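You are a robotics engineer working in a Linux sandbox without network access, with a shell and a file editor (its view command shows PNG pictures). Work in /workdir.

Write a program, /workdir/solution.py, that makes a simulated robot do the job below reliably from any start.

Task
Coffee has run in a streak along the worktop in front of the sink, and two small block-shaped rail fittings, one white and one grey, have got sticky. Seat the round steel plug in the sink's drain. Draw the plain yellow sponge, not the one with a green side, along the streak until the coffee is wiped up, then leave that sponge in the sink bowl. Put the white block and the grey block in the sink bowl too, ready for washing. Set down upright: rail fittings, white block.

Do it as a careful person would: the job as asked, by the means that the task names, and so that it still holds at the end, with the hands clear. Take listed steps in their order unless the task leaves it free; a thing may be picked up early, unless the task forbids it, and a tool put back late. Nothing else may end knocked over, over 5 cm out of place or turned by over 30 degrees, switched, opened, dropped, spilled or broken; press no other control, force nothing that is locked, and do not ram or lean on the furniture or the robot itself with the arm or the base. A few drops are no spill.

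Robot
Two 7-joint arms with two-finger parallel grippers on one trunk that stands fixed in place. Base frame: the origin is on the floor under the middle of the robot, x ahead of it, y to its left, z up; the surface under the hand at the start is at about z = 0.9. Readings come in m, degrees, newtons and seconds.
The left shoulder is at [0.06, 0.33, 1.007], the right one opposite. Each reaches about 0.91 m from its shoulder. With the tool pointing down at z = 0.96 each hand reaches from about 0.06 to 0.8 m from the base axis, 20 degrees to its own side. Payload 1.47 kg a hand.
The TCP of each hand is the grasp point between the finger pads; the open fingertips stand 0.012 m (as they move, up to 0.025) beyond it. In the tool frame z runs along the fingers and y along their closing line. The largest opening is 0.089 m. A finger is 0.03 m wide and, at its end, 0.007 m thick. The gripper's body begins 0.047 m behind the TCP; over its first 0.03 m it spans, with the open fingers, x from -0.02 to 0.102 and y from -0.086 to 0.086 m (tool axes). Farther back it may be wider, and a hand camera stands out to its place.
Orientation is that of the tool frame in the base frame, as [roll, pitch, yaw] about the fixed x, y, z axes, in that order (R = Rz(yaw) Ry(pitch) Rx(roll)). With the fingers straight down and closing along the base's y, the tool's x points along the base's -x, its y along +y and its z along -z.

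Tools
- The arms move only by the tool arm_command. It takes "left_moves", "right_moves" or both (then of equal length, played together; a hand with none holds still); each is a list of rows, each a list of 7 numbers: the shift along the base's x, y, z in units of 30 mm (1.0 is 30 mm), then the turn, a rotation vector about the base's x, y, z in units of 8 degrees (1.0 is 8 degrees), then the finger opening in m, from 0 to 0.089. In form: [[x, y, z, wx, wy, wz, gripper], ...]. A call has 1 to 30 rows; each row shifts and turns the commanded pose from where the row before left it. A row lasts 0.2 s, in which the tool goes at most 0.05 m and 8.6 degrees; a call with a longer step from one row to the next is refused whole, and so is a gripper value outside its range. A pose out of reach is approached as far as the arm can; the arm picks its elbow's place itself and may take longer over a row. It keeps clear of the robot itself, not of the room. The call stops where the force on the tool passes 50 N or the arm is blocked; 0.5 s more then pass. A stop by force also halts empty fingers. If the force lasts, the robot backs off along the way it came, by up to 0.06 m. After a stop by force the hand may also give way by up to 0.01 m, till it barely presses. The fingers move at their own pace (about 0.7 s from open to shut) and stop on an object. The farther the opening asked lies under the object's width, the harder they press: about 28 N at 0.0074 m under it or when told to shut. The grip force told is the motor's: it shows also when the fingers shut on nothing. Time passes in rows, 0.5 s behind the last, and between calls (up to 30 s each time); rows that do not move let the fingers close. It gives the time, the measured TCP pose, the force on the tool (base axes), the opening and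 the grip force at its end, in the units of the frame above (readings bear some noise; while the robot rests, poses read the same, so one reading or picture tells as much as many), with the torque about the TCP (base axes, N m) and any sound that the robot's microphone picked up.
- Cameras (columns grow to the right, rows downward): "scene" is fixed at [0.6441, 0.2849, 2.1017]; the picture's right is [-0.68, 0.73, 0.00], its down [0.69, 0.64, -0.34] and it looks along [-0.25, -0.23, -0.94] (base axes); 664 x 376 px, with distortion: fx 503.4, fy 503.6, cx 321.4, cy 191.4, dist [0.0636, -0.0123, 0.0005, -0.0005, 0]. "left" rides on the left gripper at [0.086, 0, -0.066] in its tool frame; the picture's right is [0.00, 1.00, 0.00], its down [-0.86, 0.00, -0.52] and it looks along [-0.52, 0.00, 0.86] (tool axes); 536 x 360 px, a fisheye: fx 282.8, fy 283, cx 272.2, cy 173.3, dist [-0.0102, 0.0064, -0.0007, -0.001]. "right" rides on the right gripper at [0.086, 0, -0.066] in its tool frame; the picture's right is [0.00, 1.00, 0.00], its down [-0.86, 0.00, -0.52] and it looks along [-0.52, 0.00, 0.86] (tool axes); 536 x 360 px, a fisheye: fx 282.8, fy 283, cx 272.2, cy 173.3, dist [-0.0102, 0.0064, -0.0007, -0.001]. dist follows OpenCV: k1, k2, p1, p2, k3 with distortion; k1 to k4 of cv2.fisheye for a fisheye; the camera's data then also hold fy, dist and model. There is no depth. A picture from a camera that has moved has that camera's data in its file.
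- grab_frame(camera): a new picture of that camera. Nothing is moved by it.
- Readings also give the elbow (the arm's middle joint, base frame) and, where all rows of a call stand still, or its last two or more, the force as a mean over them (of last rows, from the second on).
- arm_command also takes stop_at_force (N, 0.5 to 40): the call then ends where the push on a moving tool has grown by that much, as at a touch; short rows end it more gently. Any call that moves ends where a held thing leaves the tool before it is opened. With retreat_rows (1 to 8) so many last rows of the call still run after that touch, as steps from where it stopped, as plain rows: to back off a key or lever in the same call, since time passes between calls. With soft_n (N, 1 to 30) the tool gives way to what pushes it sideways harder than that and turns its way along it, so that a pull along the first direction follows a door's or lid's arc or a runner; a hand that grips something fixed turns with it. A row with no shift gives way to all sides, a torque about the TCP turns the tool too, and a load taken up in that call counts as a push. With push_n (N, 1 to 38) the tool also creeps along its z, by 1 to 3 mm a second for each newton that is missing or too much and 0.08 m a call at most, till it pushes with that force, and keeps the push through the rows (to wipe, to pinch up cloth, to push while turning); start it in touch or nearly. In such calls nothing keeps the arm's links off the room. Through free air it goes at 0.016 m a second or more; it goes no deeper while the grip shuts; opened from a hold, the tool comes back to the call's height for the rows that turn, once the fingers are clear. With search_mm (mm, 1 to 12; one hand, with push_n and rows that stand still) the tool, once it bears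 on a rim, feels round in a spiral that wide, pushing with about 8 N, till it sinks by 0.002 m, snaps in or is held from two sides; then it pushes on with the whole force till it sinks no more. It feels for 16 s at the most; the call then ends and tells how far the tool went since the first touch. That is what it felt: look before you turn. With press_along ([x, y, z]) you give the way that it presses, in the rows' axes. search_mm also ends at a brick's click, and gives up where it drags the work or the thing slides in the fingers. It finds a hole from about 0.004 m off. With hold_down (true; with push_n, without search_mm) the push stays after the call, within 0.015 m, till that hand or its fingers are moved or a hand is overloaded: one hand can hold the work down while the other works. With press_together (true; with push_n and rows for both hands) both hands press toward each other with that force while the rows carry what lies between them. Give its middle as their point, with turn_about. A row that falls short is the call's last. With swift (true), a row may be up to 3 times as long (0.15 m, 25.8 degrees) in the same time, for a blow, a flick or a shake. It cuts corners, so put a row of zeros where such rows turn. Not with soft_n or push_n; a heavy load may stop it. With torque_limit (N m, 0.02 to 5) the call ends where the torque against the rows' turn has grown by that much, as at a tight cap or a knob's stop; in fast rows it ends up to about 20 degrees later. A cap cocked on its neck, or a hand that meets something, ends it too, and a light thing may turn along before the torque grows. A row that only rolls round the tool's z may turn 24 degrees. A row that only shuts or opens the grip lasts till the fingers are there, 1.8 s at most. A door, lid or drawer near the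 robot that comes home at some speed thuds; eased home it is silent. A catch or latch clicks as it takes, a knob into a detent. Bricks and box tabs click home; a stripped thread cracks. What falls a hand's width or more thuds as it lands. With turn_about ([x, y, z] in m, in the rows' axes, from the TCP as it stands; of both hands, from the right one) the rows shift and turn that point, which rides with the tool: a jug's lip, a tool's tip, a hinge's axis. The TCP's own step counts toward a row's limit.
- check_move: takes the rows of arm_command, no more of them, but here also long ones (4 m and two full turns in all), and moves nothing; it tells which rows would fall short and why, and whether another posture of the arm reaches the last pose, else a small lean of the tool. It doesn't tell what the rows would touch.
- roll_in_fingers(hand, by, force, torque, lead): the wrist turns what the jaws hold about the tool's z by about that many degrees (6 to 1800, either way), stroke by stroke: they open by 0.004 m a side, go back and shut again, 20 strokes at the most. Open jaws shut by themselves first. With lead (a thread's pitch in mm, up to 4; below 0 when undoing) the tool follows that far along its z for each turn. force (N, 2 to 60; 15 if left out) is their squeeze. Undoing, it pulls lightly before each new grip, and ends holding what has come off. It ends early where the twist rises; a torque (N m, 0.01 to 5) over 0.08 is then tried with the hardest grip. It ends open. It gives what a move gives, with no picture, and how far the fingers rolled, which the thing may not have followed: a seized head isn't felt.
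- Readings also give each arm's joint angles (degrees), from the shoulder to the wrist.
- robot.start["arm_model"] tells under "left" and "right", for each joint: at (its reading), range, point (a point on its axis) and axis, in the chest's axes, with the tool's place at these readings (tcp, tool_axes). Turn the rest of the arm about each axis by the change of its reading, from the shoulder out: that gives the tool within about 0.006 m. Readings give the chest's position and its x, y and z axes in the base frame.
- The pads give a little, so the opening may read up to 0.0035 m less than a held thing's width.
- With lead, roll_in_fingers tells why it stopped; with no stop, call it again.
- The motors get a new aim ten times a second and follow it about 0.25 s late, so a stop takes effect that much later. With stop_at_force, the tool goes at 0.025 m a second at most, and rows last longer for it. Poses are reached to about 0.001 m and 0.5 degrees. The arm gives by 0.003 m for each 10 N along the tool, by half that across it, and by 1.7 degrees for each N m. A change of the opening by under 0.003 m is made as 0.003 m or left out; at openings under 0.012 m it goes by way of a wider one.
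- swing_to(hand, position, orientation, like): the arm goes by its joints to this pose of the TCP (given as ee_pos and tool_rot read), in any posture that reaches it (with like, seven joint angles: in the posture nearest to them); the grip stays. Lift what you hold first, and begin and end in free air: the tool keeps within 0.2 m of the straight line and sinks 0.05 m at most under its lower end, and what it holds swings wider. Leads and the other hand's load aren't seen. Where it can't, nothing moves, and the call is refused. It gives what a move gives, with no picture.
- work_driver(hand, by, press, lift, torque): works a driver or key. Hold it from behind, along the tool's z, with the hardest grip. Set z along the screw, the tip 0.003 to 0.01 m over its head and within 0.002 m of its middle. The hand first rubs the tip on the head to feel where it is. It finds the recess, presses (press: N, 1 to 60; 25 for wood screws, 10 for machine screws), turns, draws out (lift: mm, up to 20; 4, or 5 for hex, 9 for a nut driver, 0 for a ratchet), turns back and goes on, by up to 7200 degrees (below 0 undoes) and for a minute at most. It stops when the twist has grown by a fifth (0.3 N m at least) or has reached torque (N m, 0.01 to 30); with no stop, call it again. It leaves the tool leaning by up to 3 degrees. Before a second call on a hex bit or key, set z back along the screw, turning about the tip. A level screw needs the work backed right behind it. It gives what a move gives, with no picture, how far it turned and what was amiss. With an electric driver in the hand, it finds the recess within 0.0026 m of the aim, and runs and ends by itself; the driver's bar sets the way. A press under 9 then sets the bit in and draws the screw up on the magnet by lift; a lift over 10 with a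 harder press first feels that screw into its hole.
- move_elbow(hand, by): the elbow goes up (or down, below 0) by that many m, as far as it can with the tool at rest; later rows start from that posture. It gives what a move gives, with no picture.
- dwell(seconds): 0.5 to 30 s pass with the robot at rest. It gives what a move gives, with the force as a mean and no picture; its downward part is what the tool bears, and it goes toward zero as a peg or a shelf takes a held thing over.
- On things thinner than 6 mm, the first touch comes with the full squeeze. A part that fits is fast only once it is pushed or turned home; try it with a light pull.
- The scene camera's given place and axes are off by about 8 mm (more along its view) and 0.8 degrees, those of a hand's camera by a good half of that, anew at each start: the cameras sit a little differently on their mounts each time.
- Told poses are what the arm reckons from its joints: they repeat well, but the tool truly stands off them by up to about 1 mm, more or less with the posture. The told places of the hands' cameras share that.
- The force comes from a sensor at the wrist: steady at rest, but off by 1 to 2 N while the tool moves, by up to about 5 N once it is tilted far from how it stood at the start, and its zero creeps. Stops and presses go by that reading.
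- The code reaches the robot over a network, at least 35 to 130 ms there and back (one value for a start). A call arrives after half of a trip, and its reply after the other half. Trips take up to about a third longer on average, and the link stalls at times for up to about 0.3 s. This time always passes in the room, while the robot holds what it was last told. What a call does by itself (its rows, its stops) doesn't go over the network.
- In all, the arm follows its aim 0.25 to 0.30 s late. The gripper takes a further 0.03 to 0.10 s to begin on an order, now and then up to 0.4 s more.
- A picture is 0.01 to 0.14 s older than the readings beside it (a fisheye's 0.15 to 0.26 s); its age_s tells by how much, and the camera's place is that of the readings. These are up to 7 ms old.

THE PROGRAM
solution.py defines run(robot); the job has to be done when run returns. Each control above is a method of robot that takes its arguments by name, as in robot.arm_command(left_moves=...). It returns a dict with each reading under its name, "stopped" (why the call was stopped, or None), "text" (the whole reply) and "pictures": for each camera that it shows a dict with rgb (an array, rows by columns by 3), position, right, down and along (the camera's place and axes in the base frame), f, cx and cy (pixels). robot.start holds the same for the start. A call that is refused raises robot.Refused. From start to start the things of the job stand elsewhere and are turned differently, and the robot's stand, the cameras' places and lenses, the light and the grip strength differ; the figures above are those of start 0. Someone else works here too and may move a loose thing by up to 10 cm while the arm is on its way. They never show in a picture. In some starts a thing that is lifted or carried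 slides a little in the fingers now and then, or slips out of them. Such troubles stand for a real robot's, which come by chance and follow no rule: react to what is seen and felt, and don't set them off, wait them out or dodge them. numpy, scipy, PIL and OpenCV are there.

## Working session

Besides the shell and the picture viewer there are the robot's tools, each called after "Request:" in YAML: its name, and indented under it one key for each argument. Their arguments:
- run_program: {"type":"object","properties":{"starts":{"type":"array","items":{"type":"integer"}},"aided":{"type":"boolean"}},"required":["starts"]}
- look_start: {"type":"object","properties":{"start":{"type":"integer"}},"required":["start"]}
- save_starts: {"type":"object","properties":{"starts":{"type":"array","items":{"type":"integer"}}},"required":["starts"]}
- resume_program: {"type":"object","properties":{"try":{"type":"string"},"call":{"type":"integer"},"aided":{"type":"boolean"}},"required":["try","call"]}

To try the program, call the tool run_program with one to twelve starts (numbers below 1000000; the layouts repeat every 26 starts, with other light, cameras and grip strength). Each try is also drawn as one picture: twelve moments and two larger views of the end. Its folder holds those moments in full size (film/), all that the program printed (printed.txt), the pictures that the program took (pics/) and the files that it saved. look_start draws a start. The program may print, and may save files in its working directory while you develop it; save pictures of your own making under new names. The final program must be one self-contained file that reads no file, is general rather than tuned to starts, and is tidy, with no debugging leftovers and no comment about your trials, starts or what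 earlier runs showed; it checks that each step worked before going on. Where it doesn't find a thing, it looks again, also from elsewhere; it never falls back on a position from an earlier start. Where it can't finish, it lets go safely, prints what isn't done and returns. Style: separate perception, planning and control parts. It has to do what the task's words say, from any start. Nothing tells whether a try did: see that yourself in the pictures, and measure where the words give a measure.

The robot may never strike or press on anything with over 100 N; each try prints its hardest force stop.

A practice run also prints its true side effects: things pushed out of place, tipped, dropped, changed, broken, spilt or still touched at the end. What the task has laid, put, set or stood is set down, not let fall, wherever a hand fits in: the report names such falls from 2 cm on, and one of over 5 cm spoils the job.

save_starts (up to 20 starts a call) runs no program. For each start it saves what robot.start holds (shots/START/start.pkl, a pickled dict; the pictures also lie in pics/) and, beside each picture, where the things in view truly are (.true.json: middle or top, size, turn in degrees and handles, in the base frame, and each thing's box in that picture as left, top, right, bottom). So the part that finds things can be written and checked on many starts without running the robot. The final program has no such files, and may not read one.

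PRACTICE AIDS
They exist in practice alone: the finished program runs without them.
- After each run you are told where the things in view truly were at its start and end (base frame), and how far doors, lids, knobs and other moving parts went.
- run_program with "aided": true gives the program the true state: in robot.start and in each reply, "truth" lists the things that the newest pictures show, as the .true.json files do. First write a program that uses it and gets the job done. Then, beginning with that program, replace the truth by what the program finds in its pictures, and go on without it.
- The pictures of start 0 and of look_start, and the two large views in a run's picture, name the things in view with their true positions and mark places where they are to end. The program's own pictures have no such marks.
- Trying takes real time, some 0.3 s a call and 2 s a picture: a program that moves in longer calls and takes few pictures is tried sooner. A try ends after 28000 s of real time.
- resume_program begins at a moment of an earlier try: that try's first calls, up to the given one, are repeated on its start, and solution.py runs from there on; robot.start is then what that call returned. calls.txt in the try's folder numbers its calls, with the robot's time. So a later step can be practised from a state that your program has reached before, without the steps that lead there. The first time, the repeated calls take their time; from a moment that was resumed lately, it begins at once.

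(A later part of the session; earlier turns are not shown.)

Request:
run_program:
  starts: [106,107,109,110,111,115,116,119,124,126,127,129]
  aided: true

```text
start 106: the program ran to its end; ended at 317 s after 206 calls; force stops 0; side effects: none; picture: runs/011_start106/film.png
truly, at the start (base frame, m): sink plug middle [0.345, 0.228, 0.912], turned -90.0 degrees; sink drain top [0.485, -0.001, 0.754], turned -90.0 degrees; yellow sponge middle [0.44, -0.29, 0.916]; sink bowl top [0.485, -0.001, 0.754], turned -90.0 degrees; rail bracket middle [0.485, 0.242, 0.926], turned -155.0 degrees; rail end block middle [0.636, 0.241, 0.927], turned -93.0 degrees; lid middle [0.538, 0.344, 1.153], turned -76.0 degrees; nail brush middle [0.26, -0.29, 0.917], turned -75.0 degrees; ironing water bottle middle [0.538, 0.344, 1.031], turned -76.0 degrees; limescale spray trigger middle [0.495, 0.472, 1.129], turned to -0.0 degrees (shut 0.0, open 24.0); white edging strip middle [0.288, 0.318, 0.906], turned -75.0 degrees; degreaser spray trigger middle [0.631, 0.327, 1.099], turned to -0.0 degrees (shut 0.0, open 24.0); white edging strip middle [0.335, 0.359, 0.906], turned -66.0 degrees; limescale spray middle [0.5, 0.436, 1.036], turned -82.0 degrees; white edging strip middle [0.366, 0.421, 0.906], turned -66.0 degrees; crank washer crank middle [0.64, -0.401, 1.057], turned to 0.0 degrees (shut 0.0, open 360.0)
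truly, at the end (base frame, m): sink plug middle [0.486, 0.0, 0.762], turned -90.0 degrees; sink drain top [0.485, -0.001, 0.754], turned -90.0 degrees; yellow sponge middle [0.406, -0.062, 0.77]; sink bowl top [0.485, -0.001, 0.754], turned -90.0 degrees; rail bracket middle [0.406, 0.057, 0.776], turned -125.0 degrees; rail end block middle [0.587, 0.001, 0.777], turned -179.0 degrees; lid middle [0.538, 0.344, 1.153], turned -76.0 degrees; sponge middle [0.3, -0.5, 0.916]; nail brush middle [0.26, -0.29, 0.917], turned -75.0 degrees; limescale spray middle [0.5, 0.436, 1.036], turned -82.0 degrees; white edging strip middle [0.335, 0.359, 0.906], turned -66.0 degrees; white edging strip middle [0.366, 0.421, 0.906], turned -66.0 degrees; ironing water bottle middle [0.538, 0.344, 1.031], turned -76.0 degrees; white edging strip middle [0.288, 0.318, 0.906], turned -75.0 degrees; tap aerator middle [0.31, -0.65, 0.908], turned -90.0 degrees; ultrasonic bath time button middle [0.402, -0.7, 0.946], slid to -0.0 (shut 0.0, open 0.003)
truly, parts that move: limescale spray trigger turns from 0 (shut) to 24 (open) degrees: -0 at the start, -0 to -0 on the way, -0 at the end; degreaser spray trigger turns from 0 (shut) to 24 (open) degrees: -0 at the start, -0 to -0 on the way, -0 at the end; crank washer crank turns from 0 (shut) to 360 (open) degrees: 0 at the start, 0 to 0 on the way, 0 at the end; sink tap lever turns from 0 (shut) to 60 (open) degrees: -0 at the start, -0 to -0 on the way, -0 at the end; white sink drawer slides from 0 (shut) to 330 (open) mm: 0 at the start, 0 to 0 on the way, 0 at the end; ultrasonic bath time button slides from 0 (shut) to 3 (open) mm: -0 at the start, -0 to -0 on the way, -0 at the end; ultrasonic bath lid turns from 0 (shut)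 to 105 (open) degrees: -0 at the start, -0 to -0 on the way, -0 at the end

start 107: the program ran to its end; ended at 516 s after 317 calls; force stops 0; side effects: none; picture: runs/011_start107/film.png
truly, at the start (base frame, m): sink plug middle [0.336, 0.166, 0.912], turned -92.0 degrees; sink drain top [0.485, -0.051, 0.754], turned -90.0 degrees; yellow sponge middle [0.44, -0.34, 0.916]; sink bowl top [0.485, -0.051, 0.754], turned -90.0 degrees; rail bracket middle [0.427, 0.181, 0.926], turned -152.0 degrees; rail end block middle [0.623, 0.158, 0.927], turned 127.0 degrees; lid middle [0.538, 0.294, 1.153], turned -76.0 degrees; ironing water bottle middle [0.538, 0.294, 1.031], turned -76.0 degrees; nail brush middle [0.26, -0.34, 0.917], turned -75.0 degrees; white edging strip middle [0.288, 0.267, 0.906], turned -75.0 degrees; white edging strip middle [0.335, 0.308, 0.906], turned -66.0 degrees; limescale spray trigger middle [0.495, 0.422, 1.129], turned to -0.0 degrees (shut 0.0, open 24.0); degreaser spray trigger middle [0.631, 0.277, 1.099], turned to -0.0 degrees (shut 0.0, open 24.0); limescale spray middle [0.5, 0.386, 1.036], turned -82.0 degrees; white edging strip middle [0.366, 0.371, 0.906], turned -66.0 degrees; sink tap lever middle [0.668, 0.101, 0.992], turned to -0.0 degrees (shut 0.0, open 60.0)
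truly, at the end (base frame, m): sink plug middle [0.486, -0.049, 0.762], turned -92.0 degrees; sink drain top [0.485, -0.051, 0.754], turned -90.0 degrees; yellow sponge middle [0.563, -0.113, 0.77]; sink bowl top [0.485, -0.051, 0.754], turned -90.0 degrees; rail bracket middle [0.405, 0.01, 0.776], turned -123.0 degrees; rail end block middle [0.623, 0.158, 0.927], turned 127.0 degrees; lid middle [0.538, 0.294, 1.153], turned -76.0 degrees; sponge middle [0.3, -0.55, 0.916]; nail brush middle [0.26, -0.34, 0.917], turned -75.0 degrees; limescale spray middle [0.5, 0.386, 1.036], turned -82.0 degrees; white edging strip middle [0.366, 0.371, 0.906], turned -66.0 degrees; white edging strip middle [0.335, 0.308, 0.906], turned -66.0 degrees; ironing water bottle middle [0.538, 0.294, 1.031], turned -76.0 degrees; white edging strip middle [0.288, 0.267, 0.906], turned -75.0 degrees; crank washer crank middle [0.64, -0.451, 1.057], turned to 0.0 degrees (shut 0.0, open 360.0); tap aerator middle [0.31, -0.7, 0.908], turned -90.0 degrees
truly, parts that move: limescale spray trigger turns from 0 (shut) to 24 (open) degrees: -0 at the start, -0 to -0 on the way, -0 at the end; degreaser spray trigger turns from 0 (shut) to 24 (open) degrees: -0 at the start, -0 to -0 on the way, -0 at the end; sink tap lever turns from 0 (shut) to 60 (open) degrees: -0 at the start, -0 to -0 on the way, -0 at the end; white sink drawer slides from 0 (shut) to 330 (open) mm: 0 at the start, 0 to 0 on the way, 0 at the end; crank washer crank turns from 0 (shut) to 360 (open) degrees: 0 at the start, 0 to 0 on the way, 0 at the end; ultrasonic bath time button slides from 0 (shut) to 3 (open) mm: -0 at the start, -0 to -0 on the way, -0 at the end
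Setback in standing the grey block in the bowl: there is no room for the hand round the grey block
Setback in standing the grey block in the bowl: there is no room for the hand round the grey block
Setback in standing the grey block in the bowl: there is no room for the hand round the grey block
Setback in standing the grey block in the bowl: there is no room for the hand round the grey block
Setback in standing the grey block in the bowl: there is no room for the hand round the grey block
Setback in standing the grey block in the bowl: there is no room for the hand round the grey block
Setback in standing the grey block in the bowl: there is no room for the hand round the grey block
Setback in standing the grey block in the bowl: there is no room for the hand round the grey block
Setback in standing the grey block in the bowl: there is no room for the hand round the grey block
Setback in standing the grey block in the bowl: there is no room for the hand round the grey block
Stopped: there is no room for the hand round the grey block
Not done: standing the grey block in the bowl

start 109: the program ran to its end; ended at 358 s after 206 calls; force stops 0; side effects: none; picture: runs/011_start109/film.png
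truly, at the start (base frame, m): sink plug middle [0.345, 0.178, 0.912], turned -90.0 degrees; sink drain top [0.485, -0.051, 0.754], turned -90.0 degrees; yellow sponge middle [0.44, -0.34, 0.916]; sink bowl top [0.485, -0.051, 0.754], turned -90.0 degrees; rail bracket middle [0.45, 0.262, 0.926], turned -138.0 degrees; rail end block middle [0.641, 0.166, 0.927], turned 151.0 degrees; lid middle [0.538, 0.294, 1.153], turned -76.0 degrees; ironing water bottle middle [0.538, 0.294, 1.031], turned -76.0 degrees; white edging strip middle [0.288, 0.268, 0.906], turned -75.0 degrees; white edging strip middle [0.335, 0.309, 0.906], turned -66.0 degrees; degreaser spray trigger middle [0.631, 0.277, 1.099], turned to -0.0 degrees (shut 0.0, open 24.0); limescale spray trigger middle [0.495, 0.422, 1.129], turned to -0.0 degrees (shut 0.0, open 24.0); limescale spray middle [0.5, 0.386, 1.036], turned -82.0 degrees; sink tap lever middle [0.668, 0.101, 0.992], turned to -0.0 degrees (shut 0.0, open 60.0); white edging strip middle [0.365, 0.371, 0.906], turned -67.0 degrees; degreaser spray middle [0.635, 0.308, 1.018], turned 82.0 degrees
truly, at the end (base frame, m): sink plug middle [0.485, -0.051, 0.762], turned -90.0 degrees; sink drain top [0.485, -0.051, 0.754], turned -90.0 degrees; yellow sponge middle [0.564, -0.112, 0.77]; sink bowl top [0.485, -0.051, 0.754], turned -90.0 degrees; rail bracket middle [0.587, 0.009, 0.776], turned -138.0 degrees; rail end block middle [0.405, -0.133, 0.777], turned 74.0 degrees; lid middle [0.538, 0.294, 1.153], turned -76.0 degrees; sponge middle [0.3, -0.55, 0.916]; nail brush middle [0.26, -0.34, 0.917], turned -75.0 degrees; limescale spray middle [0.5, 0.386, 1.036], turned -82.0 degrees; white edging strip middle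 [0.365, 0.371, 0.906], turned -67.0 degrees; white edging strip middle [0.335, 0.309, 0.906], turned -66.0 degrees; ironing water bottle middle [0.538, 0.294, 1.031], turned -76.0 degrees; white edging strip middle [0.288, 0.268, 0.906], turned -75.0 degrees; crank washer crank middle [0.64, -0.451, 1.057], turned to 0.0 degrees (shut 0.0, open 360.0); tap aerator middle [0.31, -0.7, 0.908], turned -90.0 degrees
truly, parts that move: degreaser spray trigger turns from 0 (shut) to 24 (open) degrees: -0 at the start, -0 to -0 on the way, -0 at the end; limescale spray trigger turns from 0 (shut) to 24 (open) degrees: -0 at the start, -0 to -0 on the way, -0 at the end; sink tap lever turns from 0 (shut) to 60 (open) degrees: -0 at the start, -0 to 0.2 on the way, 0.2 at the end; crank washer crank turns from 0 (shut) to 360 (open) degrees: 0 at the start, 0 to 0 on the way, 0 at the end; ultrasonic bath time button slides from 0 (shut) to 3 (open) mm: -0 at the start, -0 to -0 on the way, -0 at the end; white sink drawer slides from 0 (shut) to 330 (open) mm: 0 at the start, 0 to 0 on the way, 0 at the end; ultrasonic bath lid turns from 0 (shut) to 105 (open) degrees: -0 at the start, -0 to -0 on the way, -0 at the end

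start 110: the program ran to its end; ended at 342 s after 207 calls; force stops 0; side effects: none; picture: runs/011_start110/film.png
truly, at the start (base frame, m): sink plug middle [0.396, 0.162, 0.912], turned -13.0 degrees; sink drain top [0.485, -0.051, 0.754], turned -90.0 degrees; yellow sponge middle [0.44, -0.34, 0.916]; sink bowl top [0.485, -0.051, 0.754], turned -90.0 degrees; rail bracket middle [0.487, 0.198, 0.926], turned -139.0 degrees; rail end block middle [0.628, 0.178, 0.927], turned 126.0 degrees; lid middle [0.538, 0.294, 1.153], turned -76.0 degrees; ironing water bottle middle [0.538, 0.294, 1.031], turned -76.0 degrees; degreaser spray trigger middle [0.631, 0.277, 1.099], turned to -0.0 degrees (shut 0.0, open 24.0); white edging strip middle [0.288, 0.268, 0.906], turned -75.0 degrees; nail brush middle [0.26, -0.34, 0.917], turned -75.0 degrees; limescale spray trigger middle [0.495, 0.422, 1.129], turned to -0.0 degrees (shut 0.0, open 24.0); white edging strip middle [0.335, 0.309, 0.906], turned -66.0 degrees; sink tap lever middle [0.668, 0.101, 0.992], turned to -0.0 degrees (shut 0.0, open 60.0); limescale spray middle [0.5, 0.386, 1.036], turned -82.0 degrees; white edging strip middle [0.366, 0.371, 0.906], turned -66.0 degrees
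truly, at the end (base frame, m): sink plug middle [0.486, -0.051, 0.762], turned -13.0 degrees; sink drain top [0.485, -0.051, 0.754], turned -90.0 degrees; yellow sponge middle [0.405, -0.113, 0.77]; sink bowl top [0.485, -0.051, 0.754], turned -90.0 degrees; rail bracket middle [0.585, -0.051, 0.776], turned 174.0 degrees; rail end block middle [0.401, 0.013, 0.777], turned -60.0 degrees; lid middle [0.538, 0.294, 1.153], turned -76.0 degrees; sponge middle [0.3, -0.55, 0.916]; nail brush middle [0.26, -0.34, 0.917], turned -75.0 degrees; limescale spray middle [0.5, 0.386, 1.036], turned -82.0 degrees; white edging strip middle [0.366, 0.371, 0.906], turned -66.0 degrees; white edging strip middle [0.335, 0.309, 0.906], turned -66.0 degrees; ironing water bottle middle [0.538, 0.294, 1.031], turned -76.0 degrees; white edging strip middle [0.288, 0.268, 0.906], turned -75.0 degrees; crank washer crank middle [0.64, -0.451, 1.057], turned to 0.0 degrees (shut 0.0, open 360.0); tap aerator middle [0.31, -0.7, 0.908], turned -90.0 degrees
truly, parts that move: degreaser spray trigger turns from 0 (shut) to 24 (open) degrees: -0 at the start, -0 to -0 on the way, -0 at the end; limescale spray trigger turns from 0 (shut) to 24 (open) degrees: -0 at the start, -0 to -0 on the way, -0 at the end; sink tap lever turns from 0 (shut) to 60 (open) degrees: -0 at the start, -0 to -0 on the way, -0 at the end; crank washer crank turns from 0 (shut) to 360 (open) degrees: 0 at the start, 0 to 0 on the way, 0 at the end; ultrasonic bath time button slides from 0 (shut) to 3 (open) mm: -0 at the start, -0 to -0 on the way, -0 at the end; white sink drawer slides from 0 (shut) to 330 (open) mm: 0 at the start, 0 to 0 on the way, 0 at the end

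start 111: the program ran to its end; ended at 344 s after 206 calls; force stops 0; side effects: none; picture: runs/011_start111/film.png
truly, at the start (base frame, m): sink plug middle [0.345, 0.178, 0.912], turned -90.0 degrees; sink drain top [0.485, -0.051, 0.754], turned -90.0 degrees; yellow sponge middle [0.44, -0.34, 0.916]; sink bowl top [0.485, -0.051, 0.754], turned -90.0 degrees; rail bracket middle [0.453, 0.185, 0.926], turned -175.0 degrees; rail end block middle [0.633, 0.182, 0.927], turned 147.0 degrees; lid middle [0.538, 0.294, 1.153], turned -76.0 degrees; ironing water bottle middle [0.538, 0.294, 1.031], turned -76.0 degrees; limescale spray trigger middle [0.495, 0.422, 1.129], turned to -0.0 degrees (shut 0.0, open 24.0); degreaser spray trigger middle [0.631, 0.277, 1.099], turned to -0.0 degrees (shut 0.0, open 24.0); white edging strip middle [0.288, 0.267, 0.906], turned -75.0 degrees; limescale spray middle [0.5, 0.386, 1.036], turned -82.0 degrees; white edging strip middle [0.335, 0.308, 0.906], turned -66.0 degrees; nail brush middle [0.26, -0.34, 0.917], turned -75.0 degrees; white edging strip middle [0.366, 0.371, 0.906], turned -66.0 degrees; sink tap lever middle [0.668, 0.101, 0.992], turned to -0.0 degrees (shut 0.0, open 60.0)
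truly, at the end (base frame, m): sink plug middle [0.486, -0.05, 0.762], turned -84.0 degrees; sink drain top [0.485, -0.051, 0.754], turned -90.0 degrees; yellow sponge middle [0.401, -0.112, 0.77]; sink bowl top [0.485, -0.051, 0.754], turned -90.0 degrees; rail bracket middle [0.406, 0.007, 0.776], turned -116.0 degrees; rail end block middle [0.587, -0.049, 0.777], turned 88.0 degrees; lid middle [0.538, 0.294, 1.153], turned -76.0 degrees; sponge middle [0.3, -0.55, 0.916]; nail brush middle [0.26, -0.34, 0.917], turned -75.0 degrees; limescale spray middle [0.5, 0.386, 1.036], turned -82.0 degrees; white edging strip middle [0.366, 0.371, 0.906], turned -66.0 degrees; white edging strip middle [0.335, 0.308, 0.906], turned -66.0 degrees; ironing water bottle middle [0.538, 0.294, 1.031], turned -76.0 degrees; white edging strip middle [0.288, 0.267, 0.906], turned -75.0 degrees; crank washer crank middle [0.64, -0.451, 1.057], turned to 0.0 degrees (shut 0.0, open 360.0); tap aerator middle [0.31, -0.7, 0.908], turned -90.0 degrees
truly, parts that move: limescale spray trigger turns from 0 (shut) to 24 (open) degrees: -0 at the start, -0 to -0 on the way, -0 at the end; degreaser spray trigger turns from 0 (shut) to 24 (open) degrees: -0 at the start, -0 to -0 on the way, -0 at the end; sink tap lever turns from 0 (shut) to 60 (open) degrees: -0 at the start, -0 to -0 on the way, -0 at the end; crank washer crank turns from 0 (shut) to 360 (open) degrees: 0 at the start, 0 to 0 on the way, 0 at the end; ultrasonic bath time button slides from 0 (shut) to 3 (open) mm: -0 at the start, -0 to -0 on the way, -0 at the end; white sink drawer slides from 0 (shut) to 330 (open) mm: 0 at the start, 0 to 0 on the way, 0 at the end

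start 115: the program ran to its end; ended at 365 s after 208 calls; force stops 0; side effects: none; picture: runs/011_start115/film.png
truly, at the start (base frame, m): sink plug middle [0.345, 0.228, 0.912], turned -90.0 degrees; sink drain top [0.485, -0.001, 0.754], turned -90.0 degrees; yellow sponge middle [0.44, -0.29, 0.916]; sink bowl top [0.485, -0.001, 0.754], turned -90.0 degrees; rail bracket middle [0.449, 0.316, 0.926], turned -80.0 degrees; rail end block middle [0.657, 0.26, 0.927], turned -2.0 degrees; lid middle [0.538, 0.344, 1.153], turned -76.0 degrees; ironing water bottle middle [0.538, 0.344, 1.031], turned -76.0 degrees; white edging strip middle [0.288, 0.317, 0.906], turned -75.0 degrees; degreaser spray trigger middle [0.631, 0.327, 1.099], turned to -0.0 degrees (shut 0.0, open 24.0); limescale spray trigger middle [0.495, 0.472, 1.129], turned to -0.0 degrees (shut 0.0, open 24.0); white edging strip middle [0.335, 0.358, 0.906], turned -66.0 degrees; nail brush middle [0.26, -0.29, 0.917], turned -75.0 degrees; limescale spray middle [0.5, 0.436, 1.036], turned -82.0 degrees; sink tap lever middle [0.668, 0.151, 0.992], turned to -0.0 degrees (shut 0.0, open 60.0); white edging strip middle [0.366, 0.421, 0.906], turned -66.0 degrees
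truly, at the end (base frame, m): sink plug middle [0.485, -0.001, 0.762], turned -90.0 degrees; sink drain top [0.485, -0.001, 0.754], turned -90.0 degrees; yellow sponge middle [0.566, -0.061, 0.77]; sink bowl top [0.485, -0.001, 0.754], turned -90.0 degrees; rail bracket middle [0.566, 0.06, 0.776], turned -49.0 degrees; rail end block middle [0.405, -0.062, 0.777], turned -56.0 degrees; lid middle [0.538, 0.344, 1.153], turned -76.0 degrees; sponge middle [0.3, -0.5, 0.916]; limescale spray middle [0.5, 0.436, 1.036], turned -82.0 degrees; nail brush middle [0.26, -0.29, 0.917], turned -75.0 degrees; white edging strip middle [0.335, 0.358, 0.906], turned -66.0 degrees; ironing water bottle middle [0.538, 0.344, 1.031], turned -76.0 degrees; white edging strip middle [0.366, 0.421, 0.906], turned -66.0 degrees; white edging strip middle [0.288, 0.317, 0.906], turned -75.0 degrees; tap aerator middle [0.31, -0.65, 0.908], turned -90.0 degrees; ultrasonic bath time button middle [0.402, -0.7, 0.946], slid to -0.0 (shut 0.0, open 0.003)
truly, parts that move: degreaser spray trigger turns from 0 (shut) to 24 (open) degrees: -0 at the start, -0 to -0 on the way, -0 at the end; limescale spray trigger turns from 0 (shut) to 24 (open) degrees: -0 at the start, -0 to -0 on the way, -0 at the end; sink tap lever turns from 0 (shut) to 60 (open) degrees: -0 at the start, -0 to -0 on the way, -0 at the end; crank washer crank turns from 0 (shut) to 360 (open) degrees: 0 at the start, 0 to 0 on the way, 0 at the end; ultrasonic bath time button slides from 0 (shut) to 3 (open) mm: -0 at the start, -0 to -0 on the way, -0 at the end; ultrasonic bath lid turns from 0 (shut) to 105 (open) degrees: -0 at the start, -0 to -0 on the way, -0 at the end; white sink drawer slides from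 0 (shut) to 330 (open) mm: 0 at the start, 0 to 0 on the way, 0 at the end

start 116: the program ran to its end; ended at 335 s after 206 calls; force stops 0; side effects: none; picture: runs/011_start116/film.png
truly, at the start (base frame, m): sink plug middle [0.345, 0.178, 0.912], turned -90.0 degrees; sink drain top [0.485, -0.051, 0.754], turned -90.0 degrees; yellow sponge middle [0.44, -0.34, 0.916]; sink bowl top [0.485, -0.051, 0.754], turned -90.0 degrees; rail bracket middle [0.469, 0.192, 0.926], turned 3.0 degrees; rail end block middle [0.628, 0.186, 0.927], turned -7.0 degrees; lid middle [0.538, 0.294, 1.153], turned -76.0 degrees; ironing water bottle middle [0.538, 0.294, 1.031], turned -76.0 degrees; white edging strip middle [0.288, 0.267, 0.906], turned -75.0 degrees; white edging strip middle [0.335, 0.308, 0.906], turned -66.0 degrees; limescale spray trigger middle [0.495, 0.422, 1.129], turned to -0.0 degrees (shut 0.0, open 24.0); limescale spray middle [0.5, 0.386, 1.036], turned -82.0 degrees; degreaser spray trigger middle [0.631, 0.277, 1.099], turned to -0.0 degrees (shut 0.0, open 24.0); white edging strip middle [0.366, 0.371, 0.906], turned -66.0 degrees; degreaser spray middle [0.635, 0.308, 1.018], turned 82.0 degrees; sink tap lever middle [0.668, 0.101, 0.992], turned to -0.0 degrees (shut 0.0, open 60.0)
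truly, at the end (base frame, m): sink plug middle [0.485, -0.051, 0.762], turned -90.0 degrees; sink drain top [0.485, -0.051, 0.754], turned -90.0 degrees; yellow sponge middle [0.563, -0.113, 0.77]; sink bowl top [0.485, -0.051, 0.754], turned -90.0 degrees; rail bracket middle [0.405, 0.008, 0.776], turned 48.0 degrees; rail end block middle [0.547, 0.03, 0.777], turned -28.0 degrees; lid middle [0.538, 0.294, 1.153], turned -76.0 degrees; sponge middle [0.3, -0.55, 0.916]; nail brush middle [0.26, -0.34, 0.917], turned -75.0 degrees; limescale spray middle [0.5, 0.386, 1.036], turned -82.0 degrees; white edging strip middle [0.366, 0.371, 0.906], turned -66.0 degrees; white edging strip middle [0.335, 0.308, 0.906], turned -66.0 degrees; ironing water bottle middle [0.538, 0.294, 1.031], turned -76.0 degrees; white edging strip middle [0.288, 0.267, 0.906], turned -75.0 degrees; crank washer crank middle [0.64, -0.451, 1.057], turned to 0.0 degrees (shut 0.0, open 360.0); tap aerator middle [0.31, -0.7, 0.908], turned -90.0 degrees
truly, parts that move: limescale spray trigger turns from 0 (shut) to 24 (open) degrees: -0 at the start, -0 to -0 on the way, -0 at the end; degreaser spray trigger turns from 0 (shut) to 24 (open) degrees: -0 at the start, -0 to -0 on the way, -0 at the end; sink tap lever turns from 0 (shut) to 60 (open) degrees: -0 at the start, -0 to -0 on the way, -0 at the end; crank washer crank turns from 0 (shut) to 360 (open) degrees: 0 at the start, 0 to 0 on the way, 0 at the end; ultrasonic bath time button slides from 0 (shut) to 3 (open) mm: -0 at the start, -0 to -0 on the way, -0 at the end; white sink drawer slides from 0 (shut) to 330 (open) mm: 0 at the start, 0 to 0 on the way, 0 at the end

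start 119: the program ran to its end; ended at 364 s after 228 calls; force stops 0; side effects: none; picture: runs/011_start119/film.png
truly, at the start (base frame, m): sink plug middle [0.345, 0.228, 0.912], turned -90.0 degrees; sink drain top [0.485, -0.001, 0.754], turned -90.0 degrees; yellow sponge middle [0.44, -0.29, 0.916]; sink bowl top [0.485, -0.001, 0.754], turned -90.0 degrees; rail bracket middle [0.447, 0.23, 0.926], turned -64.0 degrees; rail end block middle [0.676, 0.258, 0.927], turned -119.0 degrees; lid middle [0.538, 0.344, 1.153], turned -76.0 degrees; nail brush middle [0.26, -0.29, 0.917], turned -75.0 degrees; ironing water bottle middle [0.538, 0.344, 1.031], turned -76.0 degrees; white edging strip middle [0.288, 0.317, 0.906], turned -75.0 degrees; degreaser spray trigger middle [0.631, 0.327, 1.099], turned to -0.0 degrees (shut 0.0, open 24.0); white edging strip middle [0.335, 0.358, 0.906], turned -66.0 degrees; limescale spray trigger middle [0.495, 0.472, 1.129], turned to -0.0 degrees (shut 0.0, open 24.0); limescale spray middle [0.5, 0.436, 1.036], turned -82.0 degrees; sink tap lever middle [0.668, 0.151, 0.992], turned to -0.0 degrees (shut 0.0, open 60.0); white edging strip middle [0.366, 0.421, 0.906], turned -66.0 degrees
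truly, at the end (base frame, m): sink plug middle [0.485, -0.001, 0.762], turned -90.0 degrees; sink drain top [0.485, -0.001, 0.754], turned -90.0 degrees; yellow sponge middle [0.407, -0.063, 0.77]; sink bowl top [0.485, -0.001, 0.754], turned -90.0 degrees; rail bracket middle [0.568, 0.06, 0.776], turned -48.0 degrees; rail end block middle [0.586, -0.043, 0.777], turned 179.0 degrees; lid middle [0.538, 0.344, 1.153], turned -76.0 degrees; sponge middle [0.3, -0.5, 0.916]; nail brush middle [0.26, -0.29, 0.917], turned -75.0 degrees; limescale spray middle [0.5, 0.436, 1.036], turned -82.0 degrees; white edging strip middle [0.335, 0.358, 0.906], turned -66.0 degrees; white edging strip middle [0.366, 0.421, 0.906], turned -66.0 degrees; ironing water bottle middle [0.538, 0.344, 1.031], turned -76.0 degrees; white edging strip middle [0.288, 0.317, 0.906], turned -75.0 degrees; tap aerator middle [0.31, -0.65, 0.908], turned -90.0 degrees; ultrasonic bath time button middle [0.402, -0.7, 0.946], slid to -0.0 (shut 0.0, open 0.003)
truly, parts that move: degreaser spray trigger turns from 0 (shut) to 24 (open) degrees: -0 at the start, -0 to -0 on the way, -0 at the end; limescale spray trigger turns from 0 (shut) to 24 (open) degrees: -0 at the start, -0 to -0 on the way, -0 at the end; sink tap lever turns from 0 (shut) to 60 (open) degrees: -0 at the start, -0 to -0 on the way, -0 at the end; crank washer crank turns from 0 (shut) to 360 (open) degrees: 0 at the start, 0 to 0 on the way, 0 at the end; ultrasonic bath time button slides from 0 (shut) to 3 (open) mm: -0 at the start, -0 to -0 on the way, -0 at the end; ultrasonic bath lid turns from 0 (shut) to 105 (open) degrees: -0 at the start, -0 to -0 on the way, -0 at the end; white sink drawer slides from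 0 (shut) to 330 (open) mm: 0 at the start, 0 to 0 on the way, 0 at the end

start 124: the program ran to its end; ended at 341 s after 207 calls; force stops 0; side effects: none; picture: runs/011_start124/film.png
truly, at the start (base frame, m): sink plug middle [0.364, 0.113, 0.912], turned 95.0 degrees; sink drain top [0.485, -0.101, 0.754], turned -90.0 degrees; yellow sponge middle [0.44, -0.39, 0.916]; sink bowl top [0.485, -0.101, 0.754], turned -90.0 degrees; rail bracket middle [0.455, 0.203, 0.926], turned 42.0 degrees; rail end block middle [0.617, 0.158, 0.927], turned -57.0 degrees; lid middle [0.538, 0.244, 1.153], turned -76.0 degrees; ironing water bottle middle [0.538, 0.244, 1.031], turned -76.0 degrees; degreaser spray trigger middle [0.631, 0.227, 1.099], turned to -0.0 degrees (shut 0.0, open 24.0); limescale spray trigger middle [0.495, 0.372, 1.129], turned to -0.0 degrees (shut 0.0, open 24.0); nail brush middle [0.26, -0.39, 0.917], turned -75.0 degrees; white edging strip middle [0.288, 0.217, 0.906], turned -75.0 degrees; limescale spray middle [0.5, 0.336, 1.036], turned -82.0 degrees; white edging strip middle [0.335, 0.258, 0.906], turned -66.0 degrees; sink tap lever middle [0.668, 0.051, 0.992], turned to -0.0 degrees (shut 0.0, open 60.0); white edging strip middle [0.366, 0.321, 0.906], turned -66.0 degrees
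truly, at the end (base frame, m): sink plug middle [0.486, -0.101, 0.762], turned 95.0 degrees; sink drain top [0.485, -0.101, 0.754], turned -90.0 degrees; yellow sponge middle [0.404, -0.159, 0.77]; sink bowl top [0.485, -0.101, 0.754], turned -90.0 degrees; rail bracket middle [0.587, -0.102, 0.776], turned -5.0 degrees; rail end block middle [0.404, -0.039, 0.777], turned 47.0 degrees; nail brush middle [0.26, -0.39, 0.917], turned -75.0 degrees; lid middle [0.538, 0.244, 1.153], turned -76.0 degrees; sponge middle [0.3, -0.6, 0.916]; limescale spray middle [0.5, 0.336, 1.036], turned -82.0 degrees; white edging strip middle [0.366, 0.321, 0.906], turned -66.0 degrees; white edging strip middle [0.335, 0.258, 0.906], turned -66.0 degrees; ironing water bottle middle [0.538, 0.244, 1.031], turned -76.0 degrees; crank washer crank middle [0.64, -0.501, 1.057], turned to 0.0 degrees (shut 0.0, open 360.0); white edging strip middle [0.288, 0.217, 0.906], turned -75.0 degrees; scouring cream bottle middle [0.585, 0.417, 0.981], turned -90.0 degrees
truly, parts that move: degreaser spray trigger turns from 0 (shut) to 24 (open) degrees: -0 at the start, -0 to -0 on the way, -0 at the end; limescale spray trigger turns from 0 (shut) to 24 (open) degrees: -0 at the start, -0 to -0 on the way, -0 at the end; sink tap lever turns from 0 (shut) to 60 (open) degrees: -0 at the start, -0 to -0 on the way, -0 at the end; crank washer crank turns from 0 (shut) to 360 (open) degrees: 0 at the start, 0 to 0 on the way, 0 at the end; white sink drawer slides from 0 (shut) to 330 (open) mm: 0 at the start, 0 to 0 on the way, 0 at the end; ultrasonic bath time button slides from 0 (shut) to 3 (open) mm: -0 at the start, -0 to -0 on the way, -0 at the end

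start 126: the program ran to its end; ended at 351 s after 207 calls; force stops 0; side effects: none; picture: runs/011_start126/film.png
truly, at the start (base frame, m): sink plug middle [0.361, 0.218, 0.912], turned 95.0 degrees; sink drain top [0.485, -0.001, 0.754], turned -90.0 degrees; yellow sponge middle [0.44, -0.29, 0.916]; sink bowl top [0.485, -0.001, 0.754], turned -90.0 degrees; rail bracket middle [0.49, 0.251, 0.926], turned -165.0 degrees; rail end block middle [0.625, 0.217, 0.927], turned 65.0 degrees; lid middle [0.538, 0.344, 1.153], turned -76.0 degrees; ironing water bottle middle [0.538, 0.344, 1.031], turned -76.0 degrees; limescale spray trigger middle [0.495, 0.472, 1.129], turned to -0.0 degrees (shut 0.0, open 24.0); white edging strip middle [0.288, 0.317, 0.906], turned -75.0 degrees; white edging strip middle [0.335, 0.358, 0.906], turned -66.0 degrees; degreaser spray trigger middle [0.631, 0.327, 1.099], turned to -0.0 degrees (shut 0.0, open 24.0); limescale spray middle [0.5, 0.436, 1.036], turned -82.0 degrees; white edging strip middle [0.366, 0.421, 0.906], turned -66.0 degrees; nail brush middle [0.26, -0.29, 0.917], turned -75.0 degrees; degreaser spray middle [0.635, 0.358, 1.018], turned 82.0 degrees
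truly, at the end (base frame, m): sink plug middle [0.485, -0.001, 0.762], turned 95.0 degrees; sink drain top [0.485, -0.001, 0.754], turned -90.0 degrees; yellow sponge middle [0.406, -0.062, 0.77]; sink bowl top [0.485, -0.001, 0.754], turned -90.0 degrees; rail bracket middle [0.405, 0.059, 0.776], turned -136.0 degrees; rail end block middle [0.587, 0.0, 0.777], turned 80.0 degrees; lid middle [0.538, 0.344, 1.153], turned -76.0 degrees; sponge middle [0.3, -0.5, 0.916]; nail brush middle [0.26, -0.29, 0.917], turned -75.0 degrees; limescale spray middle [0.5, 0.436, 1.036], turned -82.0 degrees; white edging strip middle [0.335, 0.358, 0.906], turned -66.0 degrees; white edging strip middle [0.366, 0.421, 0.906], turned -66.0 degrees; ironing water bottle middle [0.538, 0.344, 1.031], turned -76.0 degrees; white edging strip middle [0.288, 0.317, 0.906], turned -75.0 degrees; tap aerator middle [0.31, -0.65, 0.908], turned -90.0 degrees; ultrasonic bath time button middle [0.402, -0.7, 0.946], slid to -0.0 (shut 0.0, open 0.003)
truly, parts that move: limescale spray trigger turns from 0 (shut) to 24 (open) degrees: -0 at the start, -0 to -0 on the way, -0 at the end; degreaser spray trigger turns from 0 (shut) to 24 (open) degrees: -0 at the start, -0 to -0 on the way, -0 at the end; sink tap lever turns from 0 (shut) to 60 (open) degrees: -0 at the start, -0 to -0 on the way, -0 at the end; white sink drawer slides from 0 (shut) to 330 (open) mm: 0 at the start, 0 to 0 on the way, 0 at the end; crank washer crank turns from 0 (shut) to 360 (open) degrees: 0 at the start, 0 to 0 on the way, 0 at the end; ultrasonic bath time button slides from 0 (shut) to 3 (open) mm: -0 at the start, -0 to -0 on the way, -0 at the end; ultrasonic bath lid turns from 0 (shut) to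 105 (open) degrees: -0 at the start, -0 to -0 on the way, -0 at the end

start 127: the program ran to its end; ended at 326 s after 206 calls; force stops 0; side effects: none; picture: runs/011_start127/film.png
truly, at the start (base frame, m): sink plug middle [0.345, 0.228, 0.912], turned -90.0 degrees; sink drain top [0.485, -0.001, 0.754], turned -90.0 degrees; yellow sponge middle [0.44, -0.29, 0.916]; sink bowl top [0.485, -0.001, 0.754], turned -90.0 degrees; rail bracket middle [0.44, 0.329, 0.926], turned 97.0 degrees; rail end block middle [0.627, 0.228, 0.927], turned -90.0 degrees; lid middle [0.538, 0.344, 1.153], turned -76.0 degrees; white edging strip middle [0.288, 0.317, 0.906], turned -75.0 degrees; ironing water bottle middle [0.538, 0.344, 1.031], turned -76.0 degrees; white edging strip middle [0.335, 0.358, 0.906], turned -66.0 degrees; nail brush middle [0.26, -0.29, 0.917], turned -75.0 degrees; degreaser spray trigger middle [0.631, 0.327, 1.099], turned to -0.0 degrees (shut 0.0, open 24.0); limescale spray middle [0.5, 0.436, 1.036], turned -82.0 degrees; limescale spray trigger middle [0.495, 0.472, 1.129], turned to -0.0 degrees (shut 0.0, open 24.0); white edging strip middle [0.366, 0.421, 0.906], turned -66.0 degrees; sink tap lever middle [0.668, 0.151, 0.992], turned to -0.0 degrees (shut 0.0, open 60.0)
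truly, at the end (base frame, m): sink plug middle [0.486, -0.001, 0.762], turned -94.0 degrees; sink drain top [0.485, -0.001, 0.754], turned -90.0 degrees; yellow sponge middle [0.407, -0.061, 0.77]; sink bowl top [0.485, -0.001, 0.754], turned -90.0 degrees; rail bracket middle [0.587, 0.019, 0.776], turned 83.0 degrees; rail end block middle [0.405, 0.058, 0.777], turned -44.0 degrees; lid middle [0.538, 0.344, 1.153], turned -76.0 degrees; sponge middle [0.3, -0.5, 0.916]; limescale spray middle [0.5, 0.436, 1.036], turned -82.0 degrees; nail brush middle [0.26, -0.29, 0.917], turned -75.0 degrees; white edging strip middle [0.335, 0.358, 0.906], turned -66.0 degrees; white edging strip middle [0.366, 0.421, 0.906], turned -66.0 degrees; ironing water bottle middle [0.538, 0.344, 1.031], turned -76.0 degrees; white edging strip middle [0.288, 0.317, 0.906], turned -75.0 degrees; tap aerator middle [0.31, -0.65, 0.908], turned -90.0 degrees; ultrasonic bath time button middle [0.402, -0.7, 0.946], slid to -0.0 (shut 0.0, open 0.003)
truly, parts that move: degreaser spray trigger turns from 0 (shut) to 24 (open) degrees: -0 at the start, -0 to -0 on the way, -0 at the end; limescale spray trigger turns from 0 (shut) to 24 (open) degrees: -0 at the start, -0 to -0 on the way, -0 at the end; sink tap lever turns from 0 (shut) to 60 (open) degrees: -0 at the start, -0 to -0 on the way, 0 at the end; crank washer crank turns from 0 (shut) to 360 (open) degrees: 0 at the start, 0 to 0 on the way, 0 at the end; ultrasonic bath time button slides from 0 (shut) to 3 (open) mm: -0 at the start, -0 to -0 on the way, -0 at the end; ultrasonic bath lid turns from 0 (shut) to 105 (open) degrees: -0 at the start, -0 to -0 on the way, -0 at the end; white sink drawer slides from 0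 (shut) to 330 (open) mm: 0 at the start, 0 to 0 on the way, 0 at the end

start 129: the program ran to its end; ended at 512 s after 299 calls; force stops 0; side effects: none; picture: runs/011_start129/film.png
truly, at the start (base frame, m): sink plug middle [0.345, 0.228, 0.912], turned -90.0 degrees; sink drain top [0.485, -0.001, 0.754], turned -90.0 degrees; yellow sponge middle [0.44, -0.29, 0.916]; sink bowl top [0.485, -0.001, 0.754], turned -90.0 degrees; rail bracket middle [0.439, 0.234, 0.926], turned 163.0 degrees; rail end block middle [0.737, 0.336, 0.927], turned 57.0 degrees; lid middle [0.538, 0.344, 1.153], turned -76.0 degrees; ironing water bottle middle [0.538, 0.344, 1.031], turned -76.0 degrees; white edging strip middle [0.288, 0.317, 0.906], turned -75.0 degrees; degreaser spray trigger middle [0.631, 0.327, 1.099], turned to -0.0 degrees (shut 0.0, open 24.0); white edging strip middle [0.335, 0.358, 0.906], turned -66.0 degrees; limescale spray trigger middle [0.495, 0.472, 1.129], turned to -0.0 degrees (shut 0.0, open 24.0); limescale spray middle [0.5, 0.436, 1.036], turned -82.0 degrees; sink tap lever middle [0.668, 0.151, 0.992], turned to -0.0 degrees (shut 0.0, open 60.0); nail brush middle [0.26, -0.29, 0.917], turned -75.0 degrees; white edging strip middle [0.366, 0.421, 0.906], turned -66.0 degrees
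truly, at the end (base frame, m): sink plug middle [0.486, -0.001, 0.762], turned -90.0 degrees; sink drain top [0.485, -0.001, 0.754], turned -90.0 degrees; yellow sponge middle [0.403, -0.06, 0.77]; sink bowl top [0.485, -0.001, 0.754], turned -90.0 degrees; rail bracket middle [0.406, 0.058, 0.776], turned -121.0 degrees; rail end block middle [0.597, 0.0, 0.777], turned 10.0 degrees; lid middle [0.538, 0.344, 1.153], turned -76.0 degrees; sponge middle [0.3, -0.5, 0.916]; limescale spray middle [0.5, 0.436, 1.036], turned -82.0 degrees; nail brush middle [0.26, -0.29, 0.917], turned -75.0 degrees; white edging strip middle [0.335, 0.358, 0.906], turned -66.0 degrees; white edging strip middle [0.366, 0.421, 0.906], turned -66.0 degrees; ironing water bottle middle [0.538, 0.344, 1.031], turned -76.0 degrees; white edging strip middle [0.288, 0.317, 0.906], turned -75.0 degrees; tap aerator middle [0.31, -0.65, 0.908], turned -90.0 degrees; ultrasonic bath time button middle [0.402, -0.7, 0.946], slid to -0.0 (shut 0.0, open 0.003)
truly, parts that move: degreaser spray trigger turns from 0 (shut) to 24 (open) degrees: -0 at the start, -0 to -0 on the way, -0 at the end; limescale spray trigger turns from 0 (shut) to 24 (open) degrees: -0 at the start, -0 to -0 on the way, -0 at the end; sink tap lever turns from 0 (shut) to 60 (open) degrees: -0 at the start, -0 to -0 on the way, -0 at the end; crank washer crank turns from 0 (shut) to 360 (open) degrees: 0 at the start, 0 to 0 on the way, 0 at the end; ultrasonic bath time button slides from 0 (shut) to 3 (open) mm: -0 at the start, -0 to -0 on the way, -0 at the end; ultrasonic bath lid turns from 0 (shut) to 105 (open) degrees: -0 at the start, -0 to -0 on the way, -0 at the end; white sink drawer slides from 0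 (shut) to 330 (open) mm: 0 at the start, 0 to 0 on the way, 0 at the end
Setback in standing the grey block in the bowl: there is no room for the hand round the grey block
Setback in standing the grey block in the bowl: there is no room for the hand round the grey block
Setback in standing the grey block in the bowl: there is no room for the hand round the grey block
Setback in standing the grey block in the bowl: there is no room for the hand round the grey block
Setback in standing the grey block in the bowl: there is no room for the hand round the grey block
Setback in standing the grey block in the bowl: there is no room for the hand round the grey block
```

```bash
cd /workdir; for s in 106 107 109 110 111 115 116 119 124 126 127 129; do echo "== $s"; grep -E "STOP|MOVED|SOUND|entry False|pick grey.*\(|Error" runs/011_start$s/log.txt | cut -c1-150; grep -E "took" runs/011_start$s/log.txt | tail -1; grep "release" runs/011_start$s/log.txt | tail -1 | cut -c1-130; done; grep -E "tub|found 5 \['grey '\]" runs/011_start107/log.txt runs/011_start129/log.txt | cut -c1-210 | awk 'NR<4 || /129/' | head -8
```

```text
== 106
267 pick grey block ([0.632, 0.234, 0.951, 90.516, 5.0, -6.0], 'c3.6 op0.067 clr0.010')
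287   took op 0.04 short 0.0007 call 189
297   release at [0.579, 0.0, 0.799, 0.8, 4.9, 0.0] op 0.04 call 191 dz -0.0015
== 107
246   took op 0.0395 short 0.0001 call 150
254   release at [0.405, 0.009, 0.794, 56.5, -0.1, 0.1] op 0.0395 call 152 dz 0.0005
== 109
290 pick grey block ([0.623, 0.174, 0.942, 148.071, -35.0, -10.0], 'c7.2 op0.066 clr0.007')
322   took op 0.04 short 0.0006 call 189
334   release at [0.41, -0.115, 0.794, 73.1, -35.3, -0.2] op 0.04 call 191 dz 0.0011
== 110
271 pick grey block ([0.619, 0.18, 0.949, 135.411, -25.0, -14.0], 'c6.5 op0.076 clr0.012')
304   took op 0.0407 short 0.0031 call 189
315   release at [0.407, 0.002, 0.804, 300.2, -25.3, 0.1] op 0.0403 call 191 dz 0.0015
== 111
283 pick grey block ([0.627, 0.18, 0.95, 56.668, 10.0, -14.0], 'c6.0 op0.064 clr0.019')
316   took op 0.0515 short 0.0013 call 189
325   release at [0.581, -0.051, 0.805, -3.4, 10.0, -0.1] op 0.0515 call 191 dz 0.0054
== 115
293 pick grey block ([0.659, 0.259, 0.951, 347.983, -10.0, -4.0], 'c4.1 op0.072 clr0.010')
324   took op 0.0403 short 0.0010 call 190
336   release at [0.407, -0.065, 0.801, 303.5, -10.2, -0.1] op 0.0403 call 192 dz 0.0002
== 116
287 pick grey block ([0.626, 0.184, 0.95, 92.065, 5.0, -4.0], 'c3.6 op0.076 clr0.011')
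307   took op 0.049 short 0.0010 call 189
315   release at [0.544, 0.027, 0.802, 62.2, 5.2, -0.3] op 0.0483 call 191 dz 0.0006
== 119
266 pick grey block ([0.675, 0.257, 0.95, 148.471, 0.0, -2.0], 'c3.3 op0.071 clr0.007')
287   entry False grey  [0.676, 0.258, 0.904] y61 s0.08 err[55, 4]
313 pick grey block ([0.622, 0.255, 0.946, 59.094, 20.0, -2.0], 'c1.9 op0.063 clr0.025')
334   took op 0.0402 short 0.0003 call 211
344   release at [0.587, -0.044, 0.796, -1.3, 20.4, 0.1] op 0.0402 call 213 dz 0.0003
== 124
288 pick grey block ([0.613, 0.154, 0.95, 32.216, -5.0, 6.0], 'c4.2 op0.061 clr0.013')
309   took op 0.0503 short 0.0009 call 190
319   release at [0.407, -0.043, 0.803, 137.1, -5.1, -0.3] op 0.0496 call 192 dz 0.0024
== 126
291 pick grey block ([0.609, 0.222, 0.943, 154.744, -30.0, -4.0], 'c4.1 op0.060 clr0.011')
316   took op 0.0491 short 0.0009 call 190
325   release at [0.571, 0.003, 0.794, 170.0, -30.2, -0.2] op 0.0484 call 192 dz 0.0003
== 127
274 pick grey block ([0.625, 0.228, 0.951, 91.236, 0.0, 2.0], 'c2.7 op0.063 clr0.014')
296   took op 0.0403 short 0.0011 call 189
304   release at [0.404, 0.059, 0.803, 135.6, 0.1, 0.1] op 0.04 call 191 dz 0.0008
== 129
442 pick grey block ([0.725, 0.323, 0.95, 40.457, 5.0, 8.0], 'c13.7 op0.064 clr0.009')
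477   took op 0.0401 short 0.0014 call 281
494   release at [0.574, -0.004, 0.799, 10.3, 5.4, -0.3] op 0.0401 call 284 dz -0.0021
runs/011_start107/log.txt:63 tub [154, -380] s0.60 wat [51, 343] 0 s0.74 red [152, 360] 261 s0.65 whi [14, 435] 91 s0.83 flo [137, 457] 0 s0.74 toi [229, 423] 0 s0.76
runs/011_start107/log.txt:286 found 5 ['grey '] grey  [0.62, 0.158, 0.904] y126 s0.78 err[-3, 0]
runs/011_start107/log.txt:308 found 5 ['grey '] grey  [0.621, 0.158, 0.904] y126 s0.79 err[-2, 0]
runs/011_start129/log.txt:61 tub [154, -380] s0.61 wat [52, 347] 0 s0.69 red [150, 362] 266 s0.69 whi [17, 431] 87 s0.61 flo [137, 458] 0 s0.70 toi [229, 424] 0 s0.77
runs/011_start129/log.txt:289 found 5 ['grey '] grey  [0.734, 0.333, 0.904] y53 s0.69 err[-3, -3]
runs/011_start129/log.txt:313 found 5 ['grey '] grey  [0.733, 0.332, 0.904] y52 s0.66 err[-4, -4]
runs/011_start129/log.txt:340 found 5 ['grey '] grey  [0.734, 0.333, 0.904] y54 s0.69 err[-3, -3]
runs/011_start129/log.txt:367 found 5 ['grey '] grey  [0.732, 0.332, 0.904] y55 s0.68 err[-5, -4]
```

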